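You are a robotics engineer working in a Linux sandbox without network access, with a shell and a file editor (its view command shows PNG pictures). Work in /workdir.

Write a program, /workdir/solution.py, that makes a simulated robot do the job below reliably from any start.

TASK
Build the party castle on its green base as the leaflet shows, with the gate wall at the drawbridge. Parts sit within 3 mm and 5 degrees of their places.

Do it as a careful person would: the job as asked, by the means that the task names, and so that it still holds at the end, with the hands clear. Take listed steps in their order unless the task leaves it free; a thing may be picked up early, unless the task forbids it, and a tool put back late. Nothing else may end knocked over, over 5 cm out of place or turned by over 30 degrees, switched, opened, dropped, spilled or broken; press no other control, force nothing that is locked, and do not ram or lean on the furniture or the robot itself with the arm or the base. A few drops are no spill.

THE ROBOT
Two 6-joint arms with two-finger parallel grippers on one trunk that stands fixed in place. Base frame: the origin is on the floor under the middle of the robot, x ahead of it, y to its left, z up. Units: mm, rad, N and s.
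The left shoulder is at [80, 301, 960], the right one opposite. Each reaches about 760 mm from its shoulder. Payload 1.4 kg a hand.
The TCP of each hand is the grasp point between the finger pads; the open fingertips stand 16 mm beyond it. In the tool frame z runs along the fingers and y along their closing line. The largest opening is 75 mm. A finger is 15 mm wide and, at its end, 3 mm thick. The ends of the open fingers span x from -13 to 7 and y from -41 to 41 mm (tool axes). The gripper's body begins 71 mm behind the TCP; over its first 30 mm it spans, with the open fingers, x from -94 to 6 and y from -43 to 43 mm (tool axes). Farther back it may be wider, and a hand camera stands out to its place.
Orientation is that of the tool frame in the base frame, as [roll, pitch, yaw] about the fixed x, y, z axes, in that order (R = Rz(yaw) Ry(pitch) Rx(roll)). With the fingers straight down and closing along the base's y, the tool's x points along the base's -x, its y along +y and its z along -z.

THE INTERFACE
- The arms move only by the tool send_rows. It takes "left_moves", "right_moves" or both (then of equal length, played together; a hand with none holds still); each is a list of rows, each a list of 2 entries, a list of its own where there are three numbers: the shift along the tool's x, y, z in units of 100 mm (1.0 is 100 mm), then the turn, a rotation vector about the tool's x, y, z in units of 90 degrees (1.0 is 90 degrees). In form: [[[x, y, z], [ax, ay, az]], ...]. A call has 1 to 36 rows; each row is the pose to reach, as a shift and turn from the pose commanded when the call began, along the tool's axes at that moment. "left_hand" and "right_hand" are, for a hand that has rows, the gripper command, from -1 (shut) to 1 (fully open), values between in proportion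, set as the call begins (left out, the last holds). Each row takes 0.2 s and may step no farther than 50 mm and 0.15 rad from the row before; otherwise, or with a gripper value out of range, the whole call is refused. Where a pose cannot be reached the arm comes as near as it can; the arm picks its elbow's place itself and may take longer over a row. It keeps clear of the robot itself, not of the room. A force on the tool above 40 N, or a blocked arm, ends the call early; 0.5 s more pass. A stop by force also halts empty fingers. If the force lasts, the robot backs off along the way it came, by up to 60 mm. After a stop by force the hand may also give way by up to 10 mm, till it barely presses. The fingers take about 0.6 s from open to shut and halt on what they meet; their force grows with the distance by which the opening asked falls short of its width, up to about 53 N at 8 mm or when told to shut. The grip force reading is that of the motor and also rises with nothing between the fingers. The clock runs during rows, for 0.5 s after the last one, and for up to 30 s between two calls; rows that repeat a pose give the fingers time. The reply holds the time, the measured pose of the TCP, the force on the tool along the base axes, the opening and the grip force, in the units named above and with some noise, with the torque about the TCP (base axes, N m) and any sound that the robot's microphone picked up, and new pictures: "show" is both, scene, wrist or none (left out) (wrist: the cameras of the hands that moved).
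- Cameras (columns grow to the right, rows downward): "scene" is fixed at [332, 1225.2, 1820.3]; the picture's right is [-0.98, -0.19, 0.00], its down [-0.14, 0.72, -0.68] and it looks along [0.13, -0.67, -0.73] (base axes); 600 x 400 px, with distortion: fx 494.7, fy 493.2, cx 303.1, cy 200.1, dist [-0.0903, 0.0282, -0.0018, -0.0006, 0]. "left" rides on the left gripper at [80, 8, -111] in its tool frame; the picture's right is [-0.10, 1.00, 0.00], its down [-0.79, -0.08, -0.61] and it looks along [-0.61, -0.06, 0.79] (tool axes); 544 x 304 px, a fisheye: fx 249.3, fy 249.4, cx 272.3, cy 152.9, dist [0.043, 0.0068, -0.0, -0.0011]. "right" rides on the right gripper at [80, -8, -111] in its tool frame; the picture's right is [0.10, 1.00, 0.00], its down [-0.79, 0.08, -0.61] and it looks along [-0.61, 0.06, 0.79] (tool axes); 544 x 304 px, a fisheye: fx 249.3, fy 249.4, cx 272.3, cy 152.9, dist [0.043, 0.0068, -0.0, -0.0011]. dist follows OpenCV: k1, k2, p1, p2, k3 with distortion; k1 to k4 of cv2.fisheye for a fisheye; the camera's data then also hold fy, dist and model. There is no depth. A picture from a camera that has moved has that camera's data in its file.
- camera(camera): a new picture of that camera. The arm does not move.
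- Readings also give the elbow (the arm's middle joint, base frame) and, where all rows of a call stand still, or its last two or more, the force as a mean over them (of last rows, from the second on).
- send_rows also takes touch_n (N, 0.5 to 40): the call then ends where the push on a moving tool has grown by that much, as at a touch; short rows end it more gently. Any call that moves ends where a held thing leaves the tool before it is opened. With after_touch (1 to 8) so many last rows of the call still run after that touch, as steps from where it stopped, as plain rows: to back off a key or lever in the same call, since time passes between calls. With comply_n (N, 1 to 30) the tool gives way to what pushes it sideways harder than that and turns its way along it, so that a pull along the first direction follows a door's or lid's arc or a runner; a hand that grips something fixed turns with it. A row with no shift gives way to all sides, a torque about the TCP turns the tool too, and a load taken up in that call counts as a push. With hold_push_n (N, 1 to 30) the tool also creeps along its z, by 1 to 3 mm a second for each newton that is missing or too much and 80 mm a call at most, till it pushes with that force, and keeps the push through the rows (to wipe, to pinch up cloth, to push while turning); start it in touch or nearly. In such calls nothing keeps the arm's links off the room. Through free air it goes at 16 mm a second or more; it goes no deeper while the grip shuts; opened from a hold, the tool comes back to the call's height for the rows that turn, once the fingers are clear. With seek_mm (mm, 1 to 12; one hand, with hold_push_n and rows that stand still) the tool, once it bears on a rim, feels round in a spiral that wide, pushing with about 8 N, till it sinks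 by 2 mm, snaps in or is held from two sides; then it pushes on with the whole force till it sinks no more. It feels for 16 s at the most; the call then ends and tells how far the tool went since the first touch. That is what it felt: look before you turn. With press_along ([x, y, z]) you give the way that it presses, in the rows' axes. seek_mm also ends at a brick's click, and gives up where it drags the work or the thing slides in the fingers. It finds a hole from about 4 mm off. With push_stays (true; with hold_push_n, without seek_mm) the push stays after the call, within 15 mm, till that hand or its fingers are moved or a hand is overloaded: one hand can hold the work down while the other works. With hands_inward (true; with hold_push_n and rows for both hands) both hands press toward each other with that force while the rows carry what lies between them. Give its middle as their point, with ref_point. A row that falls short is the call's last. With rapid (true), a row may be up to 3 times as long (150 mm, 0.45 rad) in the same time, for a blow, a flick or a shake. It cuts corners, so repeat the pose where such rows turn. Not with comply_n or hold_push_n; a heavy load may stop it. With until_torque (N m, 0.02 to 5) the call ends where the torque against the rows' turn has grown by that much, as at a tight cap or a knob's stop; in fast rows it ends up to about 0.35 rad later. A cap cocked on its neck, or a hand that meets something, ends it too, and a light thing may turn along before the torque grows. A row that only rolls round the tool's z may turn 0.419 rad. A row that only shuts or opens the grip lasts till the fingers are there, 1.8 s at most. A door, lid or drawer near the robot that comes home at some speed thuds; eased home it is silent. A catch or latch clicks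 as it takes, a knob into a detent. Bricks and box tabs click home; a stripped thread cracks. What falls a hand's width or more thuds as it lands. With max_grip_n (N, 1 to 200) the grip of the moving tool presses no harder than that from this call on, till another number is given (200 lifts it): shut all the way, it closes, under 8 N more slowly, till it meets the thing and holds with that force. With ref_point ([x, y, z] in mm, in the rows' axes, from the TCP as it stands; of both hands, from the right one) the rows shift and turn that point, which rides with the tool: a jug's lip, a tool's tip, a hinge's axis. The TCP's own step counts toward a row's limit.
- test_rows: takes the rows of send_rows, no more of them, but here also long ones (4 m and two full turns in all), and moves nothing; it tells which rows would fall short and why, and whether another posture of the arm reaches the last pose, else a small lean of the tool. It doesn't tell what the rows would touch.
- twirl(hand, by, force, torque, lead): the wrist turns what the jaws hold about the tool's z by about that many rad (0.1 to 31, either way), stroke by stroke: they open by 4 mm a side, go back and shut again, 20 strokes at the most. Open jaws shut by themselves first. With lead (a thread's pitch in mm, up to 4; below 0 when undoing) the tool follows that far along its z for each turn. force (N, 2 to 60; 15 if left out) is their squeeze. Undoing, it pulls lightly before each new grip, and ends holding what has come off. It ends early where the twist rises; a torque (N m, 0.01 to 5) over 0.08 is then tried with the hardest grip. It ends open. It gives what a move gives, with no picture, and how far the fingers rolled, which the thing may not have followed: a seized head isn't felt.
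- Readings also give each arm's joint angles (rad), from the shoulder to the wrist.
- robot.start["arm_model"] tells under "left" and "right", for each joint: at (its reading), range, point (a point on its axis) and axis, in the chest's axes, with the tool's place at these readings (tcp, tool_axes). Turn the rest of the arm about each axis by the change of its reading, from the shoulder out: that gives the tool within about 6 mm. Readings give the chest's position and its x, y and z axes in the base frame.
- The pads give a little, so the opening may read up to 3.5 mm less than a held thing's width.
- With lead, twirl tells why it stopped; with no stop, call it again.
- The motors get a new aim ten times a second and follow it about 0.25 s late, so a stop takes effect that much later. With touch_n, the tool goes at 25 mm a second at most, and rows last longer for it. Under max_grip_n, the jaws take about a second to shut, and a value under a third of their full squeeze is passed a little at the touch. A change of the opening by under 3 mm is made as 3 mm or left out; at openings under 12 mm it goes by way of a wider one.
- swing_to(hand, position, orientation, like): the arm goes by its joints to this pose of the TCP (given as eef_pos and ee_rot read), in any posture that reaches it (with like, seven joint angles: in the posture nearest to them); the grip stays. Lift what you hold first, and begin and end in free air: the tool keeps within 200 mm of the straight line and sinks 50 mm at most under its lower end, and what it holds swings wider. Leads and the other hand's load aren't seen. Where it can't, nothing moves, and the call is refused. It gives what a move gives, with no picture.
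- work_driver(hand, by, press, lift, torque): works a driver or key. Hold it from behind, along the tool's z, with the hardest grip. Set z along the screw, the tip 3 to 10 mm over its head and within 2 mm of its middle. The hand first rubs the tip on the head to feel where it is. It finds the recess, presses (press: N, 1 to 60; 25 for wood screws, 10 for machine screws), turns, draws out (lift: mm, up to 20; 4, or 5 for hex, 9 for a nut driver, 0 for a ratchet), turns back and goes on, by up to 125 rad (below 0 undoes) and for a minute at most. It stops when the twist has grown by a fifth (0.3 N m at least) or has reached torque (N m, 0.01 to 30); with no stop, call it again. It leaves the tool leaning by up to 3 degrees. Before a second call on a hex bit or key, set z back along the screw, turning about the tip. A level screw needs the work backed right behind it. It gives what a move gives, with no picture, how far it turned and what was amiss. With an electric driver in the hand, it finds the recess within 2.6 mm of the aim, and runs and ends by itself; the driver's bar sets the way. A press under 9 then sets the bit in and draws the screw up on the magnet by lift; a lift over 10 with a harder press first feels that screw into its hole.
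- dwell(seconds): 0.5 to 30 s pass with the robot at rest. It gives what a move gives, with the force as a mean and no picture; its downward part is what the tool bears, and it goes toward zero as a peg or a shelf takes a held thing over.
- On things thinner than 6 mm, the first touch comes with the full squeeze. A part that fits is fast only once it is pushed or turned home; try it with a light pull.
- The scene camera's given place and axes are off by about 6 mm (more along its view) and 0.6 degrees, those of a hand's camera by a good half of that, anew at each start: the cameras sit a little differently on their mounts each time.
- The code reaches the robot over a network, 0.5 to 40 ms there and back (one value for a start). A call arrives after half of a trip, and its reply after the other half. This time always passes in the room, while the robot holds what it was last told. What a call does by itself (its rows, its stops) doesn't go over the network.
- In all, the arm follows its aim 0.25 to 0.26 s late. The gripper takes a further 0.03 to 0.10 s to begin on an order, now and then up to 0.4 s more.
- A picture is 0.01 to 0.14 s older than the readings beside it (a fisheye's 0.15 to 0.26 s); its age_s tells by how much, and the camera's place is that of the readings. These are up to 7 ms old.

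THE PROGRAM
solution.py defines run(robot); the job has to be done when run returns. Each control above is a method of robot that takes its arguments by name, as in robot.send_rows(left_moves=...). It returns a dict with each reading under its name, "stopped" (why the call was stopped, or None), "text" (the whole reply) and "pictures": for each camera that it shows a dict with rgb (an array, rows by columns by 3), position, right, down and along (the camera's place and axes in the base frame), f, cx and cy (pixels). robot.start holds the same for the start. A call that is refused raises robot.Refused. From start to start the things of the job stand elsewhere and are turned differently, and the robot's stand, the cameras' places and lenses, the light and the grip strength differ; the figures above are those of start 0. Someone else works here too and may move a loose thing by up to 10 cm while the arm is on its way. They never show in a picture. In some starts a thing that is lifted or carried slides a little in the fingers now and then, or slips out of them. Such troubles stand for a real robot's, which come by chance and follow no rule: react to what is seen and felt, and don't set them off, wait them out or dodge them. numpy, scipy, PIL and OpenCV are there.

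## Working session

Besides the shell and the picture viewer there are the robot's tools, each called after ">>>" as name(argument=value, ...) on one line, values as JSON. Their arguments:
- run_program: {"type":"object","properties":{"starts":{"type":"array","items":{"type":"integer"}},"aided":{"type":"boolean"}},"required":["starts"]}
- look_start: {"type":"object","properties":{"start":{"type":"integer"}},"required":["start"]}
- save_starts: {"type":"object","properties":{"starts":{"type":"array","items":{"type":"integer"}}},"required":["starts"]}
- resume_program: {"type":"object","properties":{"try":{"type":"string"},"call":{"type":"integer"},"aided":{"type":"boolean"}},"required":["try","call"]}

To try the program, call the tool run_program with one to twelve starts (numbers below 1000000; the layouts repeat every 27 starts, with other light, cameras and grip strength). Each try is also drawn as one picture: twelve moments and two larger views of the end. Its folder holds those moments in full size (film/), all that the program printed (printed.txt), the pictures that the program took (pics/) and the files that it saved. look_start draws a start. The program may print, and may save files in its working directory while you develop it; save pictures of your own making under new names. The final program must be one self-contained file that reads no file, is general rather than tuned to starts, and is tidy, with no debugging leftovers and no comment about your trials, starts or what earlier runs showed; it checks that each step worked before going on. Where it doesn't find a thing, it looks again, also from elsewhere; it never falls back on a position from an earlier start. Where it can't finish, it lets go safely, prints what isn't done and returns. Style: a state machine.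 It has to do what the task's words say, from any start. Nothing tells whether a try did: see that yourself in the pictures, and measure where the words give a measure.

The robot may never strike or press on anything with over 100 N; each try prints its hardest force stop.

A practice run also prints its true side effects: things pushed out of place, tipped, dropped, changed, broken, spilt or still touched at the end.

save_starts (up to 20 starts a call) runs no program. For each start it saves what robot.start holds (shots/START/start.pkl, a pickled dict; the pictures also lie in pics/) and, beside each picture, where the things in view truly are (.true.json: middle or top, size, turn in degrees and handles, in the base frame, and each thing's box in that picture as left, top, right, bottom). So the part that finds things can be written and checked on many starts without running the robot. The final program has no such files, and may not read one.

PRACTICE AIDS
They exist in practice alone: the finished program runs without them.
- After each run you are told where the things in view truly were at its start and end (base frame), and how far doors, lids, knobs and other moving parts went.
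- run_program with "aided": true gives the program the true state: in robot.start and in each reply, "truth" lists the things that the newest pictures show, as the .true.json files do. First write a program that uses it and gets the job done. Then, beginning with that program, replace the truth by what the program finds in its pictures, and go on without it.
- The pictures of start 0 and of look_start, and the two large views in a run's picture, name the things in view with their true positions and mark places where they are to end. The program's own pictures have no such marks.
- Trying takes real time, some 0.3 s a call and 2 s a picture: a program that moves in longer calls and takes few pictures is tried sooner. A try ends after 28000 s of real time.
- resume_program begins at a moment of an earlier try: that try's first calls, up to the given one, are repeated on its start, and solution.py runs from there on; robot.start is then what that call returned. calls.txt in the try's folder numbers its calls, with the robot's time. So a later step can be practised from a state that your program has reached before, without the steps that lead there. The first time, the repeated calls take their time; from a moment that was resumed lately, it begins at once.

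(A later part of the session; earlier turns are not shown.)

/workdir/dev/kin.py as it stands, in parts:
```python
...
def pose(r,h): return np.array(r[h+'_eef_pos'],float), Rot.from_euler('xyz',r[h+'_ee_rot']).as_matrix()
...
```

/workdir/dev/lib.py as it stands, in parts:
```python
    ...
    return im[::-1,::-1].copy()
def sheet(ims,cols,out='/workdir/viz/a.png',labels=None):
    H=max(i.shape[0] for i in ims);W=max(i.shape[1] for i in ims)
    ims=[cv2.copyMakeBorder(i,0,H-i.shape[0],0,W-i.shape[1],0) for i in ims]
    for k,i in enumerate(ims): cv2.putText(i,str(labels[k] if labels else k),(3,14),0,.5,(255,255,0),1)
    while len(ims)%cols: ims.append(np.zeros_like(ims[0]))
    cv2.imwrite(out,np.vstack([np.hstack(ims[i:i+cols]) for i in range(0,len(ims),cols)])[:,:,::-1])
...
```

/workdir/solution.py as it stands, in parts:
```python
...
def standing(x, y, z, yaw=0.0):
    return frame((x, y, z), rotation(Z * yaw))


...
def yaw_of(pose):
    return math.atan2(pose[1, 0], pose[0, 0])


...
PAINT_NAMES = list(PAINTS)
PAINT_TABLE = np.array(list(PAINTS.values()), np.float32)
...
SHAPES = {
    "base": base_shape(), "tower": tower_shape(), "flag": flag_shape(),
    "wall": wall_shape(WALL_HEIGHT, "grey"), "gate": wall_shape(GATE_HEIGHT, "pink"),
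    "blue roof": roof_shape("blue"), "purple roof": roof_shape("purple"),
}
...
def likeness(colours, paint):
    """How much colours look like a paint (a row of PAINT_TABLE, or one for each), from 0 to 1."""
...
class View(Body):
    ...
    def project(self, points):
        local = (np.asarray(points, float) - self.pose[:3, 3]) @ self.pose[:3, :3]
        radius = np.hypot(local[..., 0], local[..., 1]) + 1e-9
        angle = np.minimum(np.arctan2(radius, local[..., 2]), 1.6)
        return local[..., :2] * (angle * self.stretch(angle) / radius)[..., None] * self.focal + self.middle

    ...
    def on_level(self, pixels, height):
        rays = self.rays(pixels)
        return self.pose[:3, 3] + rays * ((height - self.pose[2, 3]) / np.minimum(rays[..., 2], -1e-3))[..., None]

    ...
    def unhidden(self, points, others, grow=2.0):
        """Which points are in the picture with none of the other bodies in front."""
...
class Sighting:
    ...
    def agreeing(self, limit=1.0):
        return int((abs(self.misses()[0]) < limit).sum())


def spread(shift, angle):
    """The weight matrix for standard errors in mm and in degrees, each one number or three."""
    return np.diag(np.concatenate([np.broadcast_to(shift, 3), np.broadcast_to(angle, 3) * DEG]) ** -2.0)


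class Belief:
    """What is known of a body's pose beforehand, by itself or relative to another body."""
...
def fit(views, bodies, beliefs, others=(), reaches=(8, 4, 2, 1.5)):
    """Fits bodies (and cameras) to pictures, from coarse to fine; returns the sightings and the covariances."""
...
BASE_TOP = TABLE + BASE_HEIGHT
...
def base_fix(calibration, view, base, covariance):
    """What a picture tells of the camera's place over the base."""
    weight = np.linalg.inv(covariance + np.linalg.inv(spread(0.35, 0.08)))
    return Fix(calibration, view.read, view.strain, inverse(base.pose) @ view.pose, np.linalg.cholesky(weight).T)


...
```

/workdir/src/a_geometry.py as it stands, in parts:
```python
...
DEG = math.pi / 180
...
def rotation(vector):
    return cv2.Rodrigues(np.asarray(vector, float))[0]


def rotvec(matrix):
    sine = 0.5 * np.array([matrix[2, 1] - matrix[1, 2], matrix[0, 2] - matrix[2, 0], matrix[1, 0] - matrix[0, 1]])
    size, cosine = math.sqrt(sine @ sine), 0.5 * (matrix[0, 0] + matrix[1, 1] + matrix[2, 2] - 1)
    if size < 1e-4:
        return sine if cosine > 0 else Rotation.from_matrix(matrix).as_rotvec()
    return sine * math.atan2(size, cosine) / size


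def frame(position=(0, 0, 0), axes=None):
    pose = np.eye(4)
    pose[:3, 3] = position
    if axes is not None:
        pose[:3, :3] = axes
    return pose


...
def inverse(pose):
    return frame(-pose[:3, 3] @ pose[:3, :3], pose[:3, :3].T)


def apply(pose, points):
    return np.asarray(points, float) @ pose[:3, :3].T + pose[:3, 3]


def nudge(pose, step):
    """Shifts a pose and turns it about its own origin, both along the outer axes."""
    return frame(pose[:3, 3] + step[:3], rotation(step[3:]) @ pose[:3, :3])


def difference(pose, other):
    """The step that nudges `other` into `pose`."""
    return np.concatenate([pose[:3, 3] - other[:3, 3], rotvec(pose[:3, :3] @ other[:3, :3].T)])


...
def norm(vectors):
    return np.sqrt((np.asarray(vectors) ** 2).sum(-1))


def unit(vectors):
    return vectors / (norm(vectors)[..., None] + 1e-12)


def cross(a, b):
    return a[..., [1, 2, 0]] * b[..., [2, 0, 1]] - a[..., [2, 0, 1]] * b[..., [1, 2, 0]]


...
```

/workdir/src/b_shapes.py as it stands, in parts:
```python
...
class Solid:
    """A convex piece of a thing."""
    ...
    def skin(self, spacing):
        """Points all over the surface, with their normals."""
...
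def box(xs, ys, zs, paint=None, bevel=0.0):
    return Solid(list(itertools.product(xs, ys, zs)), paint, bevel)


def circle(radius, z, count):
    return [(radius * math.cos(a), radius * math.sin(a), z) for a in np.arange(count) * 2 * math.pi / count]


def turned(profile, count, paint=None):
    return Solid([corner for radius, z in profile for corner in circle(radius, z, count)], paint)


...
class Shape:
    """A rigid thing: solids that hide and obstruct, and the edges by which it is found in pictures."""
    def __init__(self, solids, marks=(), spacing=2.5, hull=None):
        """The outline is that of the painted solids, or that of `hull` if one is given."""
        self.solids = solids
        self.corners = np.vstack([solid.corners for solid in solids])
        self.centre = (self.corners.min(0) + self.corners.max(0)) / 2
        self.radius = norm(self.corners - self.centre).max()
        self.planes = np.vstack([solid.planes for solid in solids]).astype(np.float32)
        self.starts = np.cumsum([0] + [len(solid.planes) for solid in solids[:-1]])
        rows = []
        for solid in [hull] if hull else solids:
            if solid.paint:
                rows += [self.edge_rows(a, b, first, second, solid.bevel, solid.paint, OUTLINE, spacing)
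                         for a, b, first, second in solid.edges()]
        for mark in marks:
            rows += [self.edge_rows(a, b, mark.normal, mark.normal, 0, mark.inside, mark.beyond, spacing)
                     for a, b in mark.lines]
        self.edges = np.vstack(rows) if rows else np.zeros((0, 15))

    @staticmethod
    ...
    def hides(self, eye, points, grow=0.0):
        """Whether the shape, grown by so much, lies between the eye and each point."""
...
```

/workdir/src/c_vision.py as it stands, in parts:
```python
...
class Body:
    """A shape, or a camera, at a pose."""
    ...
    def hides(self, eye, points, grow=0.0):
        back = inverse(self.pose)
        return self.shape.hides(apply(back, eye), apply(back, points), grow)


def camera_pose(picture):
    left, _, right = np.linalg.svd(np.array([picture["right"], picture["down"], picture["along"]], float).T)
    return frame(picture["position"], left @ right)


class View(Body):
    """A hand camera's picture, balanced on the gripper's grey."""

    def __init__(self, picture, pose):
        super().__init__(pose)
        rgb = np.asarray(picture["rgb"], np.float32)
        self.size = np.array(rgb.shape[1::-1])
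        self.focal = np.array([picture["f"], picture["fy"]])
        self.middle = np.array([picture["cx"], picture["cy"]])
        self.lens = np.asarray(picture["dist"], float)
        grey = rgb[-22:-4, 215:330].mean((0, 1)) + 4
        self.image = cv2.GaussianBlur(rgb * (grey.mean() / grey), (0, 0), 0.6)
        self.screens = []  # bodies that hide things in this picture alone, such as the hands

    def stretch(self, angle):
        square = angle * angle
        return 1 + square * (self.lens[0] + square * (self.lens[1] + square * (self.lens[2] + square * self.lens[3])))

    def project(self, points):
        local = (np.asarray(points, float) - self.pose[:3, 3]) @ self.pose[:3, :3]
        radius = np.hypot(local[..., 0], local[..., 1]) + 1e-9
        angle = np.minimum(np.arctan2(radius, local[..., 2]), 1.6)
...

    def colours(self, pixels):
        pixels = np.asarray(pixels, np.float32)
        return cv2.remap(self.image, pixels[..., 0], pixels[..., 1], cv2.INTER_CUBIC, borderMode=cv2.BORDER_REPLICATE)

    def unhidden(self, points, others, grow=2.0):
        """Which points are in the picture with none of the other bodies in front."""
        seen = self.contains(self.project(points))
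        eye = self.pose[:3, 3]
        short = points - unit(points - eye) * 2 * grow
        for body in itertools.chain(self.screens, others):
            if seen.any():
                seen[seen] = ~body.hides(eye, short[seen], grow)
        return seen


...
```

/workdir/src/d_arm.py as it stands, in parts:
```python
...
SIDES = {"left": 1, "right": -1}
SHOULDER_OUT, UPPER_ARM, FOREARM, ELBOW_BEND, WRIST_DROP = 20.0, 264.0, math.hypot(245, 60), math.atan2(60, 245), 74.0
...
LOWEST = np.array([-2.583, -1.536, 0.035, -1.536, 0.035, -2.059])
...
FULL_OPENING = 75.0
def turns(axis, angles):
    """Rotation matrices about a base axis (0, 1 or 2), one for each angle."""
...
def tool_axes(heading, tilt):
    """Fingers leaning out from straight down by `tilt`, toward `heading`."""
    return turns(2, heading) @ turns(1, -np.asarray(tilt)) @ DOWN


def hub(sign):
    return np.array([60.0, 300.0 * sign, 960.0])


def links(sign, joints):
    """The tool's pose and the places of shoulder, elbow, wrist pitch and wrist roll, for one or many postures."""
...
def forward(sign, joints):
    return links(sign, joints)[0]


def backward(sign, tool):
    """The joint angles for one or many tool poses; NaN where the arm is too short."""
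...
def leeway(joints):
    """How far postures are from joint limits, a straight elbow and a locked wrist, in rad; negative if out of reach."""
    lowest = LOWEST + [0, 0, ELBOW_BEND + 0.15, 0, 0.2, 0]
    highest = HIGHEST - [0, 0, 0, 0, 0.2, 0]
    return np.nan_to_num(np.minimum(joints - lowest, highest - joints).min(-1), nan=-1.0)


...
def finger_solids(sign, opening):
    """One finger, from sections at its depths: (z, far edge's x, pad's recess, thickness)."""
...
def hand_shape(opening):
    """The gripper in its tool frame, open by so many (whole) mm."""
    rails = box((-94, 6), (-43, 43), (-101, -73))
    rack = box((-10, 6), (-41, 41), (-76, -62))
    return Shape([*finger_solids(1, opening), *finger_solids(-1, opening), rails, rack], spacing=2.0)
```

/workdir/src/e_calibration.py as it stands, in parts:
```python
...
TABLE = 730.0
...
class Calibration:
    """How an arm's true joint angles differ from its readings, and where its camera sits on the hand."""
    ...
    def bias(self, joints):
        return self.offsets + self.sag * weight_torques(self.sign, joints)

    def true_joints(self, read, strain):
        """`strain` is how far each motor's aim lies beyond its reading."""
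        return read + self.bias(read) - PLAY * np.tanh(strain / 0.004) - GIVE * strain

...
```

```bash
cd /workdir && mkdir -p old && cp -r src old/src_v1 && cp -r dev old/dev_v1 && git init -q . 2>/dev/null; python3 - <<'EOF'
import re
p='/workdir/src/b_shapes.py'; s=open(p).read()
s=s.replace('''        self.edges = np.vstack(rows) if rows else np.zeros((0, 15))
''','''        self.edges = np.vstack(rows) if rows else np.zeros((0, 15))
''')
open(p,'w').write(s)

p='/workdir/src/c_vision.py'; s=open(p).read()
s=s.replace('''        return self.shape.hides(apply(back, eye), apply(back, points), grow)
''','''        return self.shape.hides(apply(back, eye), apply(back, points), grow)

    def distance(self, points):
        return self.shape.distance((points - self.pose[:3, 3]) @ self.pose[:3, :3])

    @property
    def centre(self):
        return apply(self.pose, self.shape.centre)

    @property
    def corners(self):
        return apply(self.pose, self.shape.corners)
''')
s=s.replace('''class View(Body):
    """A hand camera's picture, balanced on the gripper's grey."""

    def __init__(self, picture, pose):
        super().__init__(pose)
        rgb = np.asarray(picture["rgb"], np.float32)
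        self.size = np.array(rgb.shape[1::-1])
        self.focal = np.array([picture["f"], picture["fy"]])
        self.middle = np.array([picture["cx"], picture["cy"]])
        self.lens = np.asarray(picture["dist"], float)
        grey = rgb[-22:-4, 215:330].mean((0, 1)) + 4
        self.image = cv2.GaussianBlur(rgb * (grey.mean() / grey), (0, 0), 0.6)
        self.screens = []  # bodies that hide things in this picture alone, such as the hands
''','''class Camera(Body):
    """A hand's fisheye camera at a pose; `gripper` is the hand in the camera's own frame."""

    def __init__(self, picture, pose, gripper, screens=()):
        super().__init__(pose)
        self.size = np.array(np.shape(picture["rgb"])[1::-1])
        self.focal = np.array([picture["f"], picture["fy"]])
        self.middle = np.array([picture["cx"], picture["cy"]])
        self.lens = np.asarray(picture["dist"], float)
        self.gripper, self.screens = gripper, list(screens)
''')
s=s.replace('''    def colours(self, pixels):
        pixels = np.asarray(pixels, np.float32)
        return cv2.remap(self.image, pixels[..., 0], pixels[..., 1], cv2.INTER_CUBIC, borderMode=cv2.BORDER_REPLICATE)

''','')
s=s.replace('''        for body in itertools.chain(self.screens, others):
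            if seen.any():
                seen[seen] = ~body.hides(eye, short[seen], grow)
        return seen
''','''        for body in itertools.chain([Body(self.pose @ self.gripper.pose, self.gripper.shape)], self.screens, others):
            if seen.any():
                seen[seen] = ~body.hides(eye, short[seen], grow)
        return seen


class View(Camera):
    """A hand camera's picture, balanced on the gripper's grey."""

    def __init__(self, picture, pose, gripper, screens=()):
        super().__init__(picture, pose, gripper, screens)
        rgb = np.asarray(picture["rgb"], np.float32)
        grey = rgb[-22:-4, 215:330].mean((0, 1)) + 4
        self.image = cv2.GaussianBlur(rgb * (grey.mean() / grey), (0, 0), 0.6)

    def colours(self, pixels):
        pixels = np.asarray(pixels, np.float32)
        return cv2.remap(self.image, pixels[..., 0], pixels[..., 1], cv2.INTER_CUBIC, borderMode=cv2.BORDER_REPLICATE)
''')
open(p,'w').write(s)

p='/workdir/src/d_arm.py'; s=open(p).read()
s=s.replace('''    return Shape([*finger_solids(1, opening), *finger_solids(-1, opening), rails, rack], spacing=2.0)
''','''    return Shape([*finger_solids(1, opening), *finger_solids(-1, opening), rails, rack], spacing=2.0)


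@functools.lru_cache(maxsize=None)
def wrist_shape(sign):
    """What lies behind the gripper, in its tool frame: the motor housing, and the camera on its stick."""
    housing = Solid(np.add(circle(32, -101, 8) + circle(32, -196, 8), (-44, 0, 0)))
    camera = box((67, 93), (8 * sign - 13, 8 * sign + 13), (-128, -100))
    return Shape([housing, camera, box((-10, 70), (8 * sign - 7, 8 * sign + 7), (-130, -103))])


@functools.lru_cache(maxsize=None)
def limb_shape(length, radius):
    return Shape([turned([(radius / 2, -radius), (radius, -radius / 3), (radius, length + radius / 3),
                          (radius / 2, length + radius)], 8)])


def limb(start, end, radius):
    """A body round the line between two joints."""
    way = unit(end - start)
    return Body(frame(start, rotation(unit(cross(Z, way)) * math.acos(way[2]))), limb_shape(round(norm(end - start)), radius))
''')
open(p,'w').write(s)
EOF
git mv -k src/f_driver.py src/g_driver.py 2>/dev/null || mv src/f_driver.py src/g_driver.py; ls src
cat > src/f_space.py <<'EOF'


# ---------------------------------------------------------------- free space

ROOMY = 22.0  # the clearance that free moves keep, in mm
LIMB_RADII = (40, 46, 40)
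TOUCH = 3.0  # fingertips may come so much nearer to the table and the boards than to other things
TABLE_TOP = Body(frame((0, 0, TABLE - TOUCH)), Shape([box((-500, 1500), (-1500, 1500), (-100, 0))]))
TRUNK = [Body(np.eye(4), Shape([box((-200, 172), (-436, 436), (700, 864))]))] + [
    Body(frame(hub(sign)), Shape([turned([(52, -120), (52, 45)], 12)])) for sign in SIDES.values()]


def clustered(balls, size=32):
    """Splits balls (x, y, z, radius) into equally long groups of near neighbours."""
    if len(balls) <= size:
        return [balls[np.arange(size) % len(balls)]]
    order = np.argsort(balls[:, np.ptp(balls[:, :3], axis=0).argmax()], kind="stable")
    half = size * math.ceil(len(balls) / size / 2)
    return clustered(balls[order[:half]], size) + clustered(balls[order[half:]], size)


def skin_balls(solids, spacing, radius):
    points = np.vstack([solid.skin(spacing)[0] for solid in solids])
    return np.column_stack([points, np.full(len(points), radius)])


@functools.lru_cache(maxsize=None)
def hand_balls(sign, opening):
    """The hand as groups of balls: fine at the fingertips, coarser and with more to spare farther back."""
    solids = hand_shape(opening).solids
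    pieces = [(solids[i:i + 1], spacing, radius) for finger in (0, 4)
              for i, spacing, radius in ((finger, 4.5, 0), (finger + 1, 7, 2), (finger + 2, 11, 4), (finger + 3, 13, 5))]
    pieces += [(solids[8:], 15, 6), (wrist_shape(sign).solids[:1], 24, 9), (wrist_shape(sign).solids[1:], 14, 5)]
    return np.array([group for piece in pieces for group in clustered(skin_balls(*piece))])


@functools.lru_cache(maxsize=None)
def part_balls(shape):
    return np.array(clustered(skin_balls([Solid(shape.corners)], 9, 0)))


class Space:
    """Tells how far a hand, what it holds and its arm are from a set of bodies."""

    def __init__(self, arm, bodies, opening, load=None):
        """`load` is the held part as a body in the tool frame."""
        self.arm, self.bodies = arm, bodies
        self.balls = hand_balls(arm.sign, 3 * math.ceil(min(opening, FULL_OPENING) / 3))
        if load:
            held = part_balls(load.shape).copy()
            held[..., :3] = apply(load.pose, held[..., :3])
            self.balls = np.vstack([self.balls, held])
        self.centres = (self.balls[..., :3].min(1) + self.balls[..., :3].max(1)) / 2
        self.radii = (norm(self.balls[..., :3] - self.centres[:, None]) + self.balls[..., 3]).max(1)

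    def hand_clearance(self, tools, most=ROOMY):
        """The least distance of the hand from the bodies for each of some tool poses, up to `most`."""
        least = np.full(len(tools), most, float)
        centres = self.centres @ tools[:, :3, :3].transpose(0, 2, 1) + tools[:, None, :3, 3]
        low, high = centres.min(1) - self.radii.max() - most, centres.max(1) + self.radii.max() + most
        for body in self.bodies:
            corners = body.corners
            near = np.flatnonzero((low < corners.max(0)).all(1) & (high > corners.min(0)).all(1) & (least > -10))
            if not len(near):
                continue
            rough = body.distance(centres[near].reshape(-1, 3)).reshape(len(near), -1) - self.radii
            poses, groups = np.nonzero(rough < least[near, None])
            if len(poses):
                poses, balls = near[poses], self.balls[groups]
                points = balls[..., :3] @ tools[poses, :3, :3].transpose(0, 2, 1) + tools[poses, None, :3, 3]
                np.minimum.at(least, poses, (body.distance(points.reshape(-1, 3)).reshape(len(poses), -1) - balls[..., 3]).min(1))
        return least

    def clearance(self, postures, most=ROOMY):
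        """The same for postures, with the forearm too, and with the hand against its own upper arm."""
        postures = np.asarray(postures)
        calibration = self.arm.calibration
        tools = calibration.forward(postures)
        least = self.hand_clearance(tools, most)
        shoulder, elbow, pitch, roll = np.moveaxis(apply(calibration.root, links(self.arm.sign, postures)[1]), 1, 0)
        beads = np.stack([elbow + (pitch - elbow) * share for share in np.linspace(0, 1, 8)] + [(pitch + roll) / 2], 1)
        low, high = beads.min((0, 1)) - LIMB_RADII[1] - most, beads.max((0, 1)) + LIMB_RADII[1] + most
        for body in self.bodies:
            corners = body.corners
            if (low < corners.max(0)).all() and (high > corners.min(0)).all():
                distances = body.distance(beads.reshape(-1, 3)).reshape(len(beads), -1)
                least = np.minimum(least, distances.min(1) - LIMB_RADII[1])
        centres = self.centres @ tools[:, :3, :3].transpose(0, 2, 1) + (tools[:, :3, 3] - shoulder)[:, None]
        upper = (elbow - shoulder)[:, None]
        shares = np.clip((centres * upper).sum(2) / UPPER_ARM ** 2, 0, 1)
        return np.minimum(least, (norm(centres - shares[..., None] * upper) - self.radii).min(1) - LIMB_RADII[0] - 5)


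def travel(sign, postures):
    """How far the hand has gone at each posture of a path, in mm, with turns counted by the hand's far end."""
    tools = forward(sign, postures)
    cosines = ((tools[1:, :3, :3] * tools[:-1, :3, :3]).sum((1, 2)) - 1) / 2
    steps = np.maximum(norm(np.diff(tools[:, :3, 3], axis=0)), 330 * np.arccos(np.clip(cosines, -1, 1)))
    return np.concatenate([[0], np.cumsum(steps + 1e-9)])


def filled(sign, postures, spacing):
    """A path through the postures in even steps of the joints."""
    path = [postures[0]]
    for start, end in itertools.pairwise(postures):
        count = math.ceil(travel(sign, np.linspace(start, end, 5))[-1] / spacing)
        path += list(np.linspace(start, end, count + 1)[1:])
    return np.array(path)


def stride(postures, start):
    """A rough measure of the way from `start` to each posture, in mm."""
    return norm((postures - start) * [450, 450, 350, 280, 250, 250])


def route(space, start, goal):
    """A path between two postures and its clearances, or None; it may begin and end close to things."""
    sign, chance = space.arm.sign, np.random.default_rng(0)
    first, last = space.clearance([start, goal])

    def raised(posture, height):
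        return np.maximum(posture - np.array([0, 1.0, 0.25, -0.6, 0, 0]) * height / 450, LOWEST + 0.02)

    def drawn_in(posture):
        return np.concatenate([posture[:1], space.arm.parked[1:4], posture[4:]])

    heights = sorted(itertools.product((0, 45, 100, 170), repeat=2), key=sum)
    detours = [[raised(start, up), raised(goal, down)] for up, down in heights]
    detours += [[raised(start, up), drawn_in(start), drawn_in(goal), raised(goal, up)] for up in (60, 150)]
    detours += [[via + chance.normal(0, 0.05 + k / 600, 6) for via in detours[chance.integers(1, len(detours))]]
                for k in range(250)]
    for vias in detours:
        if (leeway(np.array(vias)) < min(0, *leeway(np.array([start, goal])))).any():
            continue
        path = filled(sign, [start, *vias, goal], 14)
        gone = travel(sign, path)
        needed = np.minimum(ROOMY, np.minimum(first + 0.12 * gone, last + 0.12 * (gone[-1] - gone))) - 1.5
        if (space.clearance(path[2::5]) >= needed[2::5]).all() if len(path) > 2 else True:
            clearances = space.clearance(path, 2 * ROOMY)
            if (clearances >= needed).all():
                return path, clearances
    return None


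def lookouts(arm, target, nearest, farthest, chance, count=4000):
    """Random postures that have a point in clear view above the fingers, and the camera's place in each."""
    mount = arm.calibration.mount
    bearing = math.atan2(*(target - hub(arm.sign))[1::-1])
    axes = tool_axes(bearing + chance.uniform(-2, 2, count), chance.uniform(-45, 65, count) * DEG)
    axes = axes @ turns(0, chance.uniform(-0.5, 0.5, count))
    spots = unit(np.column_stack([chance.uniform(-0.55, 0.55, count), chance.uniform(-0.36, -0.08, count), np.ones(count)]))
    eyes = target - (axes @ mount[:3, :3] @ spots[..., None])[..., 0] * chance.uniform(nearest, farthest, (count, 1))
    tools = np.tile(np.eye(4), (count, 1, 1))
    tools[:, :3, :3], tools[:, :3, 3] = axes, eyes - axes @ mount[:3, 3]
    postures = arm.calibration.backward(tools)
    kept = (leeway(postures) > 0.08) & (eyes[:, 2] > target[2])
    return postures[kept], eyes[kept]
EOF
cat > src/g_driver.py <<'EOF'


# ---------------------------------------------------------------- driving an arm

DRAG = np.array([7.5, 21.0, 15.0, 13.0, 11.5, 11.5]) * 1e-3  # how far a moving joint trails its aim
DROOP = np.array([0.0, 3.0, 4.0, 0.0, 0.0, 0.0]) * 1e-3  # how far it hangs beyond its aim in the mean
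ROW_LIMIT, ROW_SHIFT, ROW_TURN = 36, 48.0, 0.14


class Trouble(Exception):
    """A step did not work, and things may no longer be where they were."""


class Arm:
    """One arm with its gripper and camera. Postures are true joint angles unless they are named `read` or `aim`."""

    def __init__(self, robot, side):
        self.robot, self.side, self.sign = robot, side, SIDES[side]
        self.note(robot.start)
        self.aim = self.read
        self.picture = robot.start["pictures"][side]
        self.given_mount = inverse(forward(self.sign, self.read)) @ camera_pose(self.picture)
        self.calibration = Calibration(self.sign, self.given_mount)
        self.parked = backward(self.sign, frame((265, 330 * self.sign, 1020), tool_axes(0.1 * self.sign, 0.1)))
        self.other = None  # the other arm
        self.load = None  # the part in the fingers
        self.hold = None  # its pose in the tool frame

    def note(self, reply):
        axes = Rotation.from_euler("xyz", reply[self.side + "_ee_rot"]).as_matrix()
        self.read = backward(self.sign, frame(reply[self.side + "_eef_pos"], axes))
        self.opening = min(max(reply[self.side + "_grip_width"], 0.0), FULL_OPENING)
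        self.force = np.array(reply[self.side + "_contact_force"])

    @property
    def strain(self):
        return np.clip(self.aim - self.read, -2.5 * DRAG, 2.5 * DRAG)

    @property
    def joints(self):
        return self.calibration.true_joints(self.read, self.strain)

    @property
    def tool(self):
        return self.calibration.forward(self.joints)

    def bodies(self, joints=None, opening=None):
        """The arm as it stands, or as it would in another posture, for what it obstructs and hides."""
        joints = self.joints if joints is None else joints
        tool = self.calibration.forward(joints)
        places = apply(self.calibration.root, links(self.sign, joints)[1])
        return [Body(tool, hand_shape(round(self.opening if opening is None else opening))), Body(tool, wrist_shape(self.sign)),
                *(limb(start, end, radius) for start, end, radius in zip(places, places[1:], LIMB_RADII))]

    def synchronise(self):
        """Makes the pose that the robot is commanded to known, by commanding the one it stands at."""
        tool = forward(self.sign, self.read)
        self.aim = self.read
        self.note(self.robot.swing_to(hand=self.side, position=tool[:3, 3].tolist(),
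                                      orientation=Rotation.from_matrix(tool[:3, :3]).as_euler("xyz").tolist()))

    def send(self, aims, opening=None, **options):
        """Plays motor aims as rows, filling in more where a step is too long."""
        rows, last = [], self.aim
        for aim in aims:
            step = difference(forward(self.sign, aim), forward(self.sign, last))
            count = math.ceil(max(1.0, 1.04 * norm(step[:3]) / ROW_SHIFT, 1.04 * norm(step[3:]) / ROW_TURN))
            rows += [last + (aim - last) * (k + 1) / count for k in range(count)]
            last = aim
        if opening is not None:
            options[self.side + "_hand"] = float(np.clip(2 * opening / FULL_OPENING - 1, -1, 1))
        for first in range(0, len(rows), ROW_LIMIT):
            batch = np.array(rows[first:first + ROW_LIMIT])
            steps = inverse(forward(self.sign, self.aim)) @ forward(self.sign, batch)
            moves = [[(step[:3, 3] / 100).tolist(), (rotvec(step[:3, :3]) / (math.pi / 2)).tolist()] for step in steps]
            reply = self.robot.send_rows(**{self.side + "_moves": moves}, **options)
            self.note(reply)
            self.aim = self.read if reply["stopped"] else batch[-1]
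            if self.load:
                self.load.pose = self.tool @ self.hold
            if reply["stopped"]:
                raise Trouble(reply["stopped"])
            if "out of reach" in reply["text"]:
                self.synchronise()
                raise Trouble("the arm fell short")

    def aim_for(self, joints, way=0.0):
        """The motor aims that bring the joints to these angles when they come moving in this way (-1 to 1 each)."""
        return joints - self.calibration.bias(joints) - DROOP + DRAG * way

    def follow(self, path, pace, **options):
        """Goes along a path at `pace` mm a row (one value, or one for each posture), leading each joint by its drag."""
        gone = travel(self.sign, path)
        pace = np.minimum(pace, 12 + 0.9 * np.minimum(gone, gone[-1] - gone))
        times = np.concatenate([[0], np.cumsum(np.diff(gone) * 2 / (pace[1:] + pace[:-1]))])
        moments = np.linspace(0, times[-1], math.ceil(times[-1]) + 1)
        rows = np.stack([np.interp(moments, times, angles) for angles in path.T], -1)
        ways = np.clip(np.diff(rows, axis=0) / 6e-4, -1, 1)
        aims = list(self.aim_for(rows[1:], ways))
        self.send(aims + aims[-1:] * 2 + [self.aim_for(rows[-1], 0.6 * ways[-1])], **options)

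    def line(self, tool, pace, **options):
        """Takes the tool straight to a pose."""
        start = self.tool
        step = difference(tool, start)
        path = self.calibration.backward(np.array([nudge(start, step * share) for share in np.linspace(0, 1, 9)]))
        if leeway(path).min() < -0.1:
            raise Trouble("a straight move is out of reach")
        self.follow(path, pace, **options)

    def grip(self, opening, rows=4, **options):
        self.send([self.aim] * rows, opening, **options)

    def gripper(self):
        """The hand as its own camera has it."""
        return Body(inverse(self.calibration.mount), hand_shape(round(self.opening)))

    def camera(self, joints):
        return Camera(self.picture, self.calibration.forward(joints) @ self.calibration.mount, self.gripper())

    def look(self):
        self.picture = self.robot.camera(camera=self.side)["pictures"][self.side]
        self.read = backward(self.sign, camera_pose(self.picture) @ inverse(self.given_mount))
        view = View(self.picture, self.calibration.camera(self.read, self.strain), self.gripper(), self.other.bodies())
        view.arm, view.read, view.strain = self, self.read, self.strain
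        return view
EOF
python3 - <<'EOF'
exec(open('/workdir/dev/lib.py').read())
b=hand_balls(1,75); print(b.shape)
print(backward(1,frame((265,330,1020),tool_axes(.1,.1))))
EOF
```

```text
a_geometry.py
b_shapes.py
c_vision.py
d_arm.py
e_calibration.py
g_driver.py
(28, 32, 4)
[-0.14 -0.16  1.8   1.4   1.57 -0.04]
```

```bash
cd /workdir && cat > dev/keep.py <<'EOF'


# dev only
import pickle, time, os, glob, io, sys, traceback
np.set_printoptions(precision=2, suppress=True, linewidth=220)
G_=globals()
def fmt(d): return np.round(d*[1,1,1,1/DEG,1/DEG,1/DEG],1)
class Recorder:
    def __init__(s, robot, first=0):
        s.robot=robot; s.Refused=robot.Refused; s.start=robot.start; s.calls=first; s.pics={'left':0,'right':0}; s.clock=0; s.log=[]
    def __getattr__(s,name):
        def call(**kw):
            s.calls+=1
            r=getattr(s.robot,name)(**kw); s.clock=r.get('clock',s.clock); s.last=r
            for h,p in r.get('pictures',{}).items(): s.pics[h]+=1; p['number']=s.calls
            return r
        return call
class Keeper(pickle.Pickler):
    def persistent_id(s,o):
        if isinstance(o,type) and G_.get(o.__name__) is o and o.__module__==Recorder.__module__: return ('class',o.__name__)
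        if isinstance(o,Recorder): return ('robot',)
        if isinstance(o,Shape):
            for k,v in SHAPES.items():
                if v is o: return ('shape',k)
            if hasattr(o,'made'): return ('made',)+o.made
        if isinstance(o,np.ndarray) and o.shape==(304,544,3):
            return ('image',str(o.dtype),cv2.imencode('.jpg',np.clip(o,0,255).astype(np.uint8),[1,97,cv2.IMWRITE_JPEG_SAMPLING_FACTOR,cv2.IMWRITE_JPEG_SAMPLING_FACTOR_444])[1].tobytes())
class Taker(pickle.Unpickler):
    robot=None
    def persistent_load(s,p):
        if p[0]=='class': return G_[p[1]]
        if p[0]=='robot': return s.robot
        if p[0]=='shape': return SHAPES[p[1]]
        if p[0]=='made': return G_[p[1]](*p[2])
        if p[0]=='image': return cv2.imdecode(np.frombuffer(p[2],np.uint8),1).astype(p[1])
def _mark(name):
    f=G_[name]
    def g(*a): o=f(*a); o.made=(name,a); return o
    G_[name]=g
for _n in('hand_shape','wrist_shape','limb_shape'): _mark(_n)
def keep(o,path):
    with open(path,'wb') as f: Keeper(f).dump(o)
def take(path,robot=None):
    with open(path,'rb') as f: t=Taker(f); t.robot=robot; return t.load()
def overlay(v,sightings=(),sc=2,lim=1.0,box=None):
    im=cv2.resize(np.clip(v.image,0,255).astype(np.uint8),None,fx=sc,fy=sc,interpolation=cv2.INTER_CUBIC); P=[]
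    for s in sightings:
        if s.view is not v or not len(s.points): continue
        uv=(v.project(apply(s.body.pose,s.points))+.5)*sc-.5; m=np.full(len(uv),np.nan); m[s.found]=s.misses()[0]; P.append(uv)
        for u,e in zip(uv,m):
            c=(255,0,0) if np.isnan(e) else (255,255,0) if abs(e)>lim else (0,255,255)
            x,y=int(round(u[0])),int(round(u[1])); im[max(y,0):max(y+1+(sc>2),0),max(x,0):max(x+1+(sc>2),0)]=c
    if box and P:
        c=(P[0].min(0)+P[0].max(0))/2; im=cv2.getRectSubPix(im,(box,box),(int(c[0]),int(c[1])))
    return im[::-1,::-1].copy()
def sheet(ims,cols,out='/workdir/viz/a.png',labels=None):
    H=max(i.shape[0] for i in ims);W=max(i.shape[1] for i in ims)
    ims=[cv2.copyMakeBorder(i,0,H-i.shape[0],0,W-i.shape[1],0) for i in ims]
    for k,i in enumerate(ims): cv2.putText(i,str(labels[k] if labels else k),(3,14),0,.5,(255,255,0),1)
    while len(ims)%cols: ims.append(np.zeros_like(ims[0]))
    cv2.imwrite(out,np.vstack([np.hstack(ims[i:i+cols]) for i in range(0,len(ims),cols)])[:,:,::-1])
EOF
cat > dev/env.py <<'EOF'
import glob,json
for _f in sorted(glob.glob('/workdir/src/[a-z]_*.py'))+['/workdir/dev/keep.py']: exec(compile(open(_f).read(),_f,'exec'),globals())
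KIND={'castle base':'base','castle tower':'tower','castle wall':'wall','gate wall':'gate','castle flag':'flag'}
def truth(start):
    T={}
    for c in ['scene','left','right']:
        for t in json.load(open(f'/workdir/shots/{start%27}/pics/000_{c}.true.json'))['things']: T[(t['name'],tuple(t['centre']))]=t
    for t in T.values(): t['kind']=KIND.get(t['name']) or ('blue roof' if t['centre'][1]>0 else 'purple roof')
    return sorted(T.values(),key=lambda t:(t['kind'],t['centre'][0]))
EOF
cat > dev/build.sh <<'EOF'
#!/bin/sh
# build.sh [dev main file]
cd /workdir
if [ -n "$1" ]; then cat src/[a-z]_*.py dev/keep.py "$@" > solution.py; else cat src/[a-z]_*.py > solution.py; fi
python3 -m py_compile solution.py
EOF
cat > src/i_finding.py <<'EOF'


# ---------------------------------------------------------------- finding things


class Thing(Body):
    """A part of the castle, or a fixture."""

    def __init__(self, kind, pose):
        super().__init__(pose, SHAPES[kind])
        self.kind = kind


def paint_of(view, paint):
    return likeness(view.image, PAINT_TABLE[PAINT_NAMES.index(paint)])


def agreement(sightings, body, limit=1.0):
    """How many of a body's edge points are found where they should be, and what share of those in view that is."""
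    own = [sighting for sighting in sightings if sighting.body is body]
    count = sum(sighting.agreeing(limit) for sighting in own)
    return count, count / max(1, sum(len(sighting.points) for sighting in own))


def spot_base(view):
    """The base's pose, flat on the table, from one picture that shows nearly all of it; or None."""
    mask = cv2.morphologyEx((paint_of(view, "green") > 0.5).astype(np.uint8), cv2.MORPH_OPEN, np.ones((3, 3)))
    _, labels, sizes, _ = cv2.connectedComponentsWithStats(cv2.dilate(mask, np.ones((9, 9))))
    found = []
    for label in np.argsort(-sizes[1:, cv2.CC_STAT_AREA])[:3] + 1:
        pixels = np.argwhere((labels == label) & (mask > 0))[:, ::-1]
        middle, sides, angle = cv2.minAreaRect(view.on_level(pixels, BASE_TOP - 3)[:, :2].astype(np.float32))
        if min(sides) < 150 or max(sides) > 300:
            continue
        for quarter in range(4):
            base = Thing("base", standing(*middle, BASE_TOP, (angle + 90 * quarter) * DEG))
            sightings, _ = fit([view], [base], [Belief(base, spread(25, [3, 3, 8]))], reaches=(20, 12, 8, 4, 2, 1.5))
            found.append((*agreement(sightings, base), base.pose))
    count, share, pose = max(found, key=lambda entry: entry[0], default=(0, 0, None))
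    return standing(*pose[:2, 3], BASE_TOP, yaw_of(pose)) if count > 100 and share > 0.55 else None
EOF
cat > src/y_workshop.py <<'EOF'


# ---------------------------------------------------------------- the robot at its table

UNSEEN = [Body(np.eye(4), Shape([box((170, 1500), (-1500, 1500), (600, 852))])),
          Body(np.eye(4), Shape([box((575, 1500), (-1500, 1500), (600, 1500))]))]
SURVEY = {"left": [(260, 300), (260, 560), (440, 600), (450, 330), (640, 590), (650, 360), (560, 470), (330, 440)],
          "right": [(270, -180), (280, -400), (460, -420), (460, -200), (650, -350), (620, -160), (370, -300)]}


class Workshop:
    """Both arms, what is known of the things round them, and the moves and looks that every step is made of."""

    def __init__(self, robot):
        self.arms = [Arm(robot, side) for side in SIDES]
        self.arms[0].other, self.arms[1].other = self.arms[::-1]
        self.chance = np.random.default_rng(0)
        self.base = None
        self.parts = []
        self.fixtures = list(UNSEEN)

    def things(self):
        return [thing for thing in [self.base, *self.parts] if thing]

    def obstacles(self, without=()):
        held = [arm.load for arm in self.arms]
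        return [TABLE_TOP, *TRUNK, *(body for body in self.fixtures + self.things() if body not in held and body not in without)]

    def space(self, arm):
        """Everything that an arm has to keep clear of as things stand."""
        other = arm.other.bodies() + ([arm.other.load] if arm.other.load else [])
        return Space(arm, self.obstacles() + other, arm.opening, arm.load and Body(arm.hold, arm.load.shape))

    def move(self, arm, posture):
        found = route(self.space(arm), arm.joints, posture)
        if found is None:
            raise Trouble(f"no free way for the {arm.side} arm")
        path, clearances = found
        arm.follow(path, np.clip(10 + clearances, 14, 44))

    def park(self, arm):
        if stride(arm.parked, arm.joints) > 30:
            self.move(arm, arm.parked)
            arm.synchronise()

    def lookout(self, arm, points, distances, cost):
        """The free posture of least cost(postures, eyes) that shows most of the points, or None."""
        postures, eyes = lookouts(arm, np.mean(points, 0), *distances, self.chance)
        space, order = self.space(arm), np.argsort(cost(postures, eyes))
        for first in range(0, len(order), 40):
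            batch = postures[order[first:first + 40]]
            for posture in batch[space.clearance(batch) >= ROOMY]:
                if arm.camera(posture).unhidden(points, arm.other.bodies()).mean() > 0.85:
                    return posture
        return None

    def look_down(self, arm, points, distances):
        """A picture of the points from as steeply above as the arm conveniently can."""
        target = np.mean(points, 0)
        posture = self.lookout(arm, points, distances, lambda postures, eyes: (
            0.25 * stride(postures, arm.joints) + 400 * np.arccos(unit(eyes - target)[:, 2])))
        if posture is None:
            return []
        self.move(arm, posture)
        return [arm.look()]

    def find_base(self):
        for (x, y), arm in itertools.product([(440, 55), (520, 150), (360, -50), (400, 200), (520, -80)], self.arms):
            views = self.look_down(arm, np.add(circle(150, BASE_TOP, 8), (x, y, 0)), (400, 470))
            pose = spot_base(views[0]) if views else None
            self.park(arm)
            if pose is not None:
                return pose
        return None

    def base_views(self, arm, count):
        """Pictures of the base from postures as unlike one another as can be."""
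        taken, views = [arm.joints], []
        rim = apply(self.base.pose, circle(90, 0, 8))
        for _ in range(count):
            posture = self.lookout(arm, rim, (170, 380), lambda postures, eyes: (
                0.2 * stride(postures, taken[-1]) - np.min([stride(postures, earlier) for earlier in taken], 0)))
            if posture is not None:
                self.move(arm, posture)
                taken.append(posture)
                views.append(arm.look())
        self.park(arm)
        return views

    def calibrate(self):
        """Finds where each camera sits from its view of the fingers, and each arm's errors from views of the base."""
        views = []
        for arm in self.arms:
            own = self.base_views(arm, 12)
            first, fingers = own[0], Body(np.eye(4), hand_shape(round(arm.opening)))
            for view in own:
                view.pose, view.screens, view.gripper = arm.given_mount, [], Body(frame((0, 0, -1000)), fingers.shape)
            fit(own[:8], [fingers], [Belief(first, spread(3, 0.35))]
                + [Belief(view, spread(0.001, 0.001), np.eye(4), first) for view in own[1:8]], reaches=(12, 8, 4, 2, 1.5))
            arm.calibration.mount = first.pose
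            views += own
        for reaches in ((25, 15, 8, 4, 2, 1.5), (12, 8, 4, 2, 1.5), (8, 4, 2, 1.5)):
            fixes = []
            for view in views:
                calibration = view.arm.calibration
                view.pose, view.gripper = calibration.camera(view.read, view.strain), view.arm.gripper()
                sightings, covariances = fit([view], [self.base], [Belief(view, spread(15, 4))], reaches=reaches)
                count, share = agreement(sightings, self.base)
                if count > 150 and share > 0.7:
                    fixes.append(base_fix(calibration, view, self.base, covariances[view]))
            misses = calibrate([arm.calibration for arm in self.arms], fixes, self.base) if fixes else []
        for view in views:
            view.pose = view.arm.calibration.camera(view.read, view.strain)
        self.calibration_views = views
        return fixes, misses

    def survey_views(self):
        views = []
        for arm in self.arms:
            for x, y in SURVEY[arm.side]:
                views += self.look_down(arm, np.add(circle(80, TABLE + 40, 8), (x, y, 0)), (270, 400))
            self.park(arm)
        return views
EOF
cat > dev/m_survey.py <<'EOF'
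def run(robot):
    rec=Recorder(robot); w=Workshop(rec); t=time.process_time()
    LAG=[]
    f0=Arm.follow
    def follow(a,path,pace,**o):
        f0(a,path,pace,**o); LAG.append((a.sign,path[-1],path[-1]-path[max(-3,-len(path))],a.joints-path[-1],a.read,a.aim))
    Arm.follow=follow
    for a in w.arms: a.synchronise()
    for a in w.arms: w.park(a)
    w.base=Thing('base',w.find_base()); print('base',w.base.pose[:2,3],round(yaw_of(w.base.pose)/DEG),rec.clock)
    fx,m=w.calibrate(); print(len(fx),np.round(np.sort(m)[[len(m)//2,-3,-1]],1),w.base.pose[:2,3],round(yaw_of(w.base.pose)/DEG,1),rec.clock)
    w.views=w.survey_views(); w.lag=LAG; w.call=rec.calls
    print(len(w.views),rec.clock,'cpu',round(time.process_time()-t),rec.calls)
    keep(w,'w.pkl')
EOF
dev/build.sh dev/m_survey.py && cat > dev/fake.py <<'EOF'
# kinematic stand-in for the robot, to check code paths offline
class Fake:
    class Refused(Exception): pass
    def __init__(s,start):
        s.start=pickle.load(open(f'/workdir/shots/{start}/start.pkl','rb')); s.r=dict(s.start,stopped=None,text=''); s.T={h:frame(s.start[h+'_eef_pos'],Rotation.from_euler('xyz',s.start[h+'_ee_rot']).as_matrix()) for h in SIDES}
        s.m={h:inverse(s.T[h])@camera_pose(s.start['pictures'][h]) for h in SIDES}; s.t=0
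    def reply(s):
        for h in SIDES: s.r[h+'_eef_pos']=s.T[h][:3,3]; s.r[h+'_ee_rot']=Rotation.from_matrix(s.T[h][:3,:3]).as_euler('xyz')
        s.r['clock']=s.t; return dict(s.r,pictures={})
    def swing_to(s,**k): return s.reply()
    def send_rows(s,**k):
        for h in SIDES:
            if h+'_moves' in k:
                a,b=k[h+'_moves'][-1]; s.T[h]=s.T[h]@frame(np.array(a)*100,rotation(np.array(b)*math.pi/2)); s.t+=.5+.2*len(k[h+'_moves'])
        return s.reply()
    def camera(s,camera):
        P=s.T[camera]@s.m[camera]; return dict(pictures={camera:dict(s.start['pictures'][camera],position=P[:3,3],right=P[:3,0],down=P[:3,1],along=P[:3,2])})
EOF
cat > dev/t20.py <<'EOF'
exec(open('/workdir/dev/env.py').read()); exec(open('/workdir/dev/fake.py').read())
r=Fake(0); w=Workshop(Recorder(r)); t=time.time()
for a in w.arms: w.park(a)
print(time.time()-t); w.base=Thing('base',standing(500,100,748,-1.57))
for a in w.arms:
    V=w.look_down(a,np.add(circle(150,BASE_TOP,8),(440,55,0)),(400,470)); print(V[0].pose[:3,3]); w.park(a)
    V=w.base_views(a,12); print(time.time()-t,r.t); print(np.array([np.r_[v.read,v.pose[:3,3]] for v in V]))
V=w.survey_views(); print(time.time()-t,r.t); print(np.array([np.r_[v.pose[:3,3],v.pose[:3,2]] for v in V]))
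keep(w,'/tmp/w.pkl'); print(take('/tmp/w.pkl').arms)
EOF
python3 dev/t20.py
```

```text
0.04338431358337402
[ 417.16   49.03 1148.53]
0.49817824363708496 64.9
[[   0.9     1.03    0.78    1.27    2.18   -1.49  478.28   -7.29 1041.98]
 [   0.81    0.77    0.92    1.45    2.09    1.84  331.84 -103.37  989.73]
 [   0.82    0.01    2.26    0.32    2.13   -1.78  368.35  165.07 1078.21]
 [   0.91    0.09    2.06    0.64    2.17    0.52  188.24  113.87  955.13]
 [   0.19   -0.03    2.33    0.63    1.1     1.59  272.8   119.25 1035.77]
 [  -0.05    0.59    1.39    1.13    0.86    1.14  423.01  196.63 1087.09]
 [  -0.03    0.56    1.31    1.35    1.04   -1.58  464.65  392.42  979.88]
 [   0.     -0.01    2.3     0.09    1.25   -0.83  352.92  375.06  935.96]
 [   0.53    0.31    1.74    0.95    1.44   -0.61  328.35  225.5   996.94]
 [   0.81    0.72    1.05    1.32    2.07    0.02  308.67   84.39 1037.93]
 [   0.69    0.27    1.72    0.92    1.87    1.96  315.33  -39.76 1015.65]
 [   0.44    0.39    1.65    0.97    1.62    0.73  287.68  112.66  996.93]]
[ 391.67   -4.32 1181.63]
0.9626517295837402 125.6
[[   1.08    0.83    1.17    0.7     2.19   -1.89  419.56  107.87 1057.36]
 [   0.98    0.98    0.69    1.28    1.9     1.88  284.25  211.7   977.26]
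 [   0.33    0.39    1.91    0.44    0.85    1.8   373.43  -55.33 1056.03]
 [   0.67    0.62    1.2     1.04    1.12   -0.07  322.88  -80.9  1007.99]
 [   1.      0.29    1.89    0.41    2.2     0.43  222.33  -42.95  934.31]
 [   0.63    0.17    1.98    0.44    1.34   -0.79  356.68 -181.26  964.49]
 [   0.67    0.38    1.69    0.75    1.53   -1.82  477.27 -117.07 1022.72]
 [   1.08    0.97    0.64    1.34    2.1     0.27  247.76   42.16 1000.59]
 [   0.45    0.73    1.04    1.33    1.22    1.33  375.31   -1.17 1077.5 ]
 [   0.86    0.31    1.68    0.8     1.79    1.59  234.69   73.26 1017.01]
 [   0.94    0.72    1.17    0.98    2.03    0.79  254.14   51.74  955.59]
 [   0.72    0.85    0.9     1.03    1.57   -1.11  490.86  -77.42 1005.25]]
1.2736232280731201 172.5
[[ 264.69  297.11 1108.18    0.4     0.09   -0.91]
 [ 271.86  559.21 1093.45   -0.12    0.15   -0.98]
 [ 428.5   608.18 1169.1     0.05    0.37   -0.93]
 [ 443.93  337.66 1084.87    0.19    0.3    -0.93]
 [ 459.85  553.15 1075.22    0.22    0.23   -0.95]
 [ 443.15  347.63 1031.59    0.35    0.31   -0.89]
 [ 481.93  468.36 1113.52    0.12    0.17   -0.98]
 [ 332.16  435.73 1061.61   -0.07    0.29   -0.96]
 [ 266.49 -172.99 1128.73    0.46    0.22   -0.86]
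 [ 283.14 -397.27 1069.22    0.49   -0.06   -0.87]
 [ 457.74 -423.22 1088.03    0.04   -0.29   -0.96]
 [ 456.9  -209.36 1165.39    0.36   -0.24   -0.9 ]
 [ 491.28 -287.01 1084.87   -0.04   -0.31   -0.95]
 [ 407.24 -221.87 1106.87    0.24   -0.02   -0.97]
 [ 379.25 -281.18 1068.37    0.23   -0.19   -0.96]]
[<__main__.Arm object at 0x7fd2ce92e350>, <__main__.Arm object at 0x7fd2ce93e060>]
```

```bash
cd /workdir && cat > dev/t21.py <<'EOF'
import cv2,json,numpy as np
ims=[]
for s in (26,17):
    im=cv2.imread(f'/workdir/shots/{s}/pics/000_scene.png'); c=json.load(open(f'/workdir/shots/{s}/pics/000_scene.json'))
    im=cv2.resize(im,None,fx=2.5,fy=2.5,interpolation=cv2.INTER_CUBIC)
    R=np.array([c['right'],c['down'],c['along']]); K=np.array([[c['f'],0,c['cx']],[0,c['fy'],c['cy']],[0,0,1]])
    for x in range(200,1000,100):
        for y in range(-600,-100,100):
            u=cv2.projectPoints((np.array([[x,y,730.]])-c['position'])@R.T,np.zeros(3),np.zeros(3),K,np.array(c['dist']))[0][0,0]*2.5+.75
            cv2.circle(im,(int(u[0]),int(u[1])),2,(0,0,255) if x==500 or y==-400 else (255,255,0),-1)
    ims.append(im[:420,450:1150])
cv2.imwrite('/workdir/viz/a.png',np.hstack(ims))
EOF
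python3 dev/t21.py
```

```text
(no output)
```

View /workdir/viz/a.png

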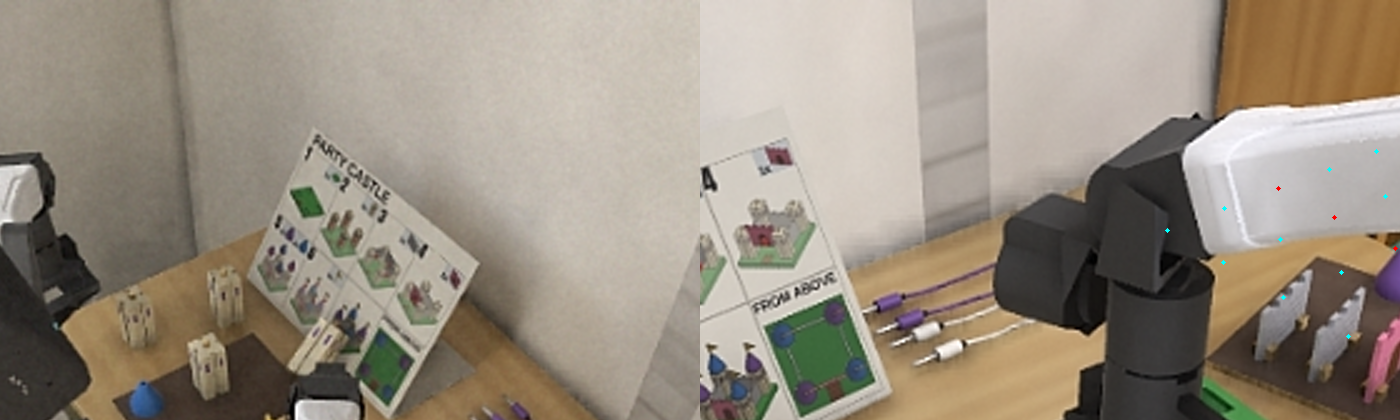

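```bash
cd /workdir && sed -i 's/for s in (26,17):/for s in (0,):/; s/ims.append(im\[:420,450:1150\])/ims.append(im[:450,400:1100])/' dev/t21.py && python3 dev/t21.py
```

```text
(no output)
```

View /workdir/viz/a.png

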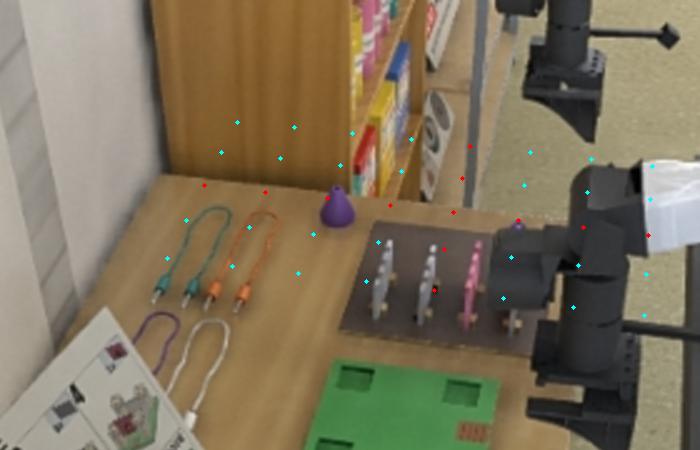

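```bash
cd /workdir && sed -i 's/box((575, 1500)/box((560, 1500)/' src/y_workshop.py && dev/build.sh dev/m_survey.py
```

```text
(no output)
```

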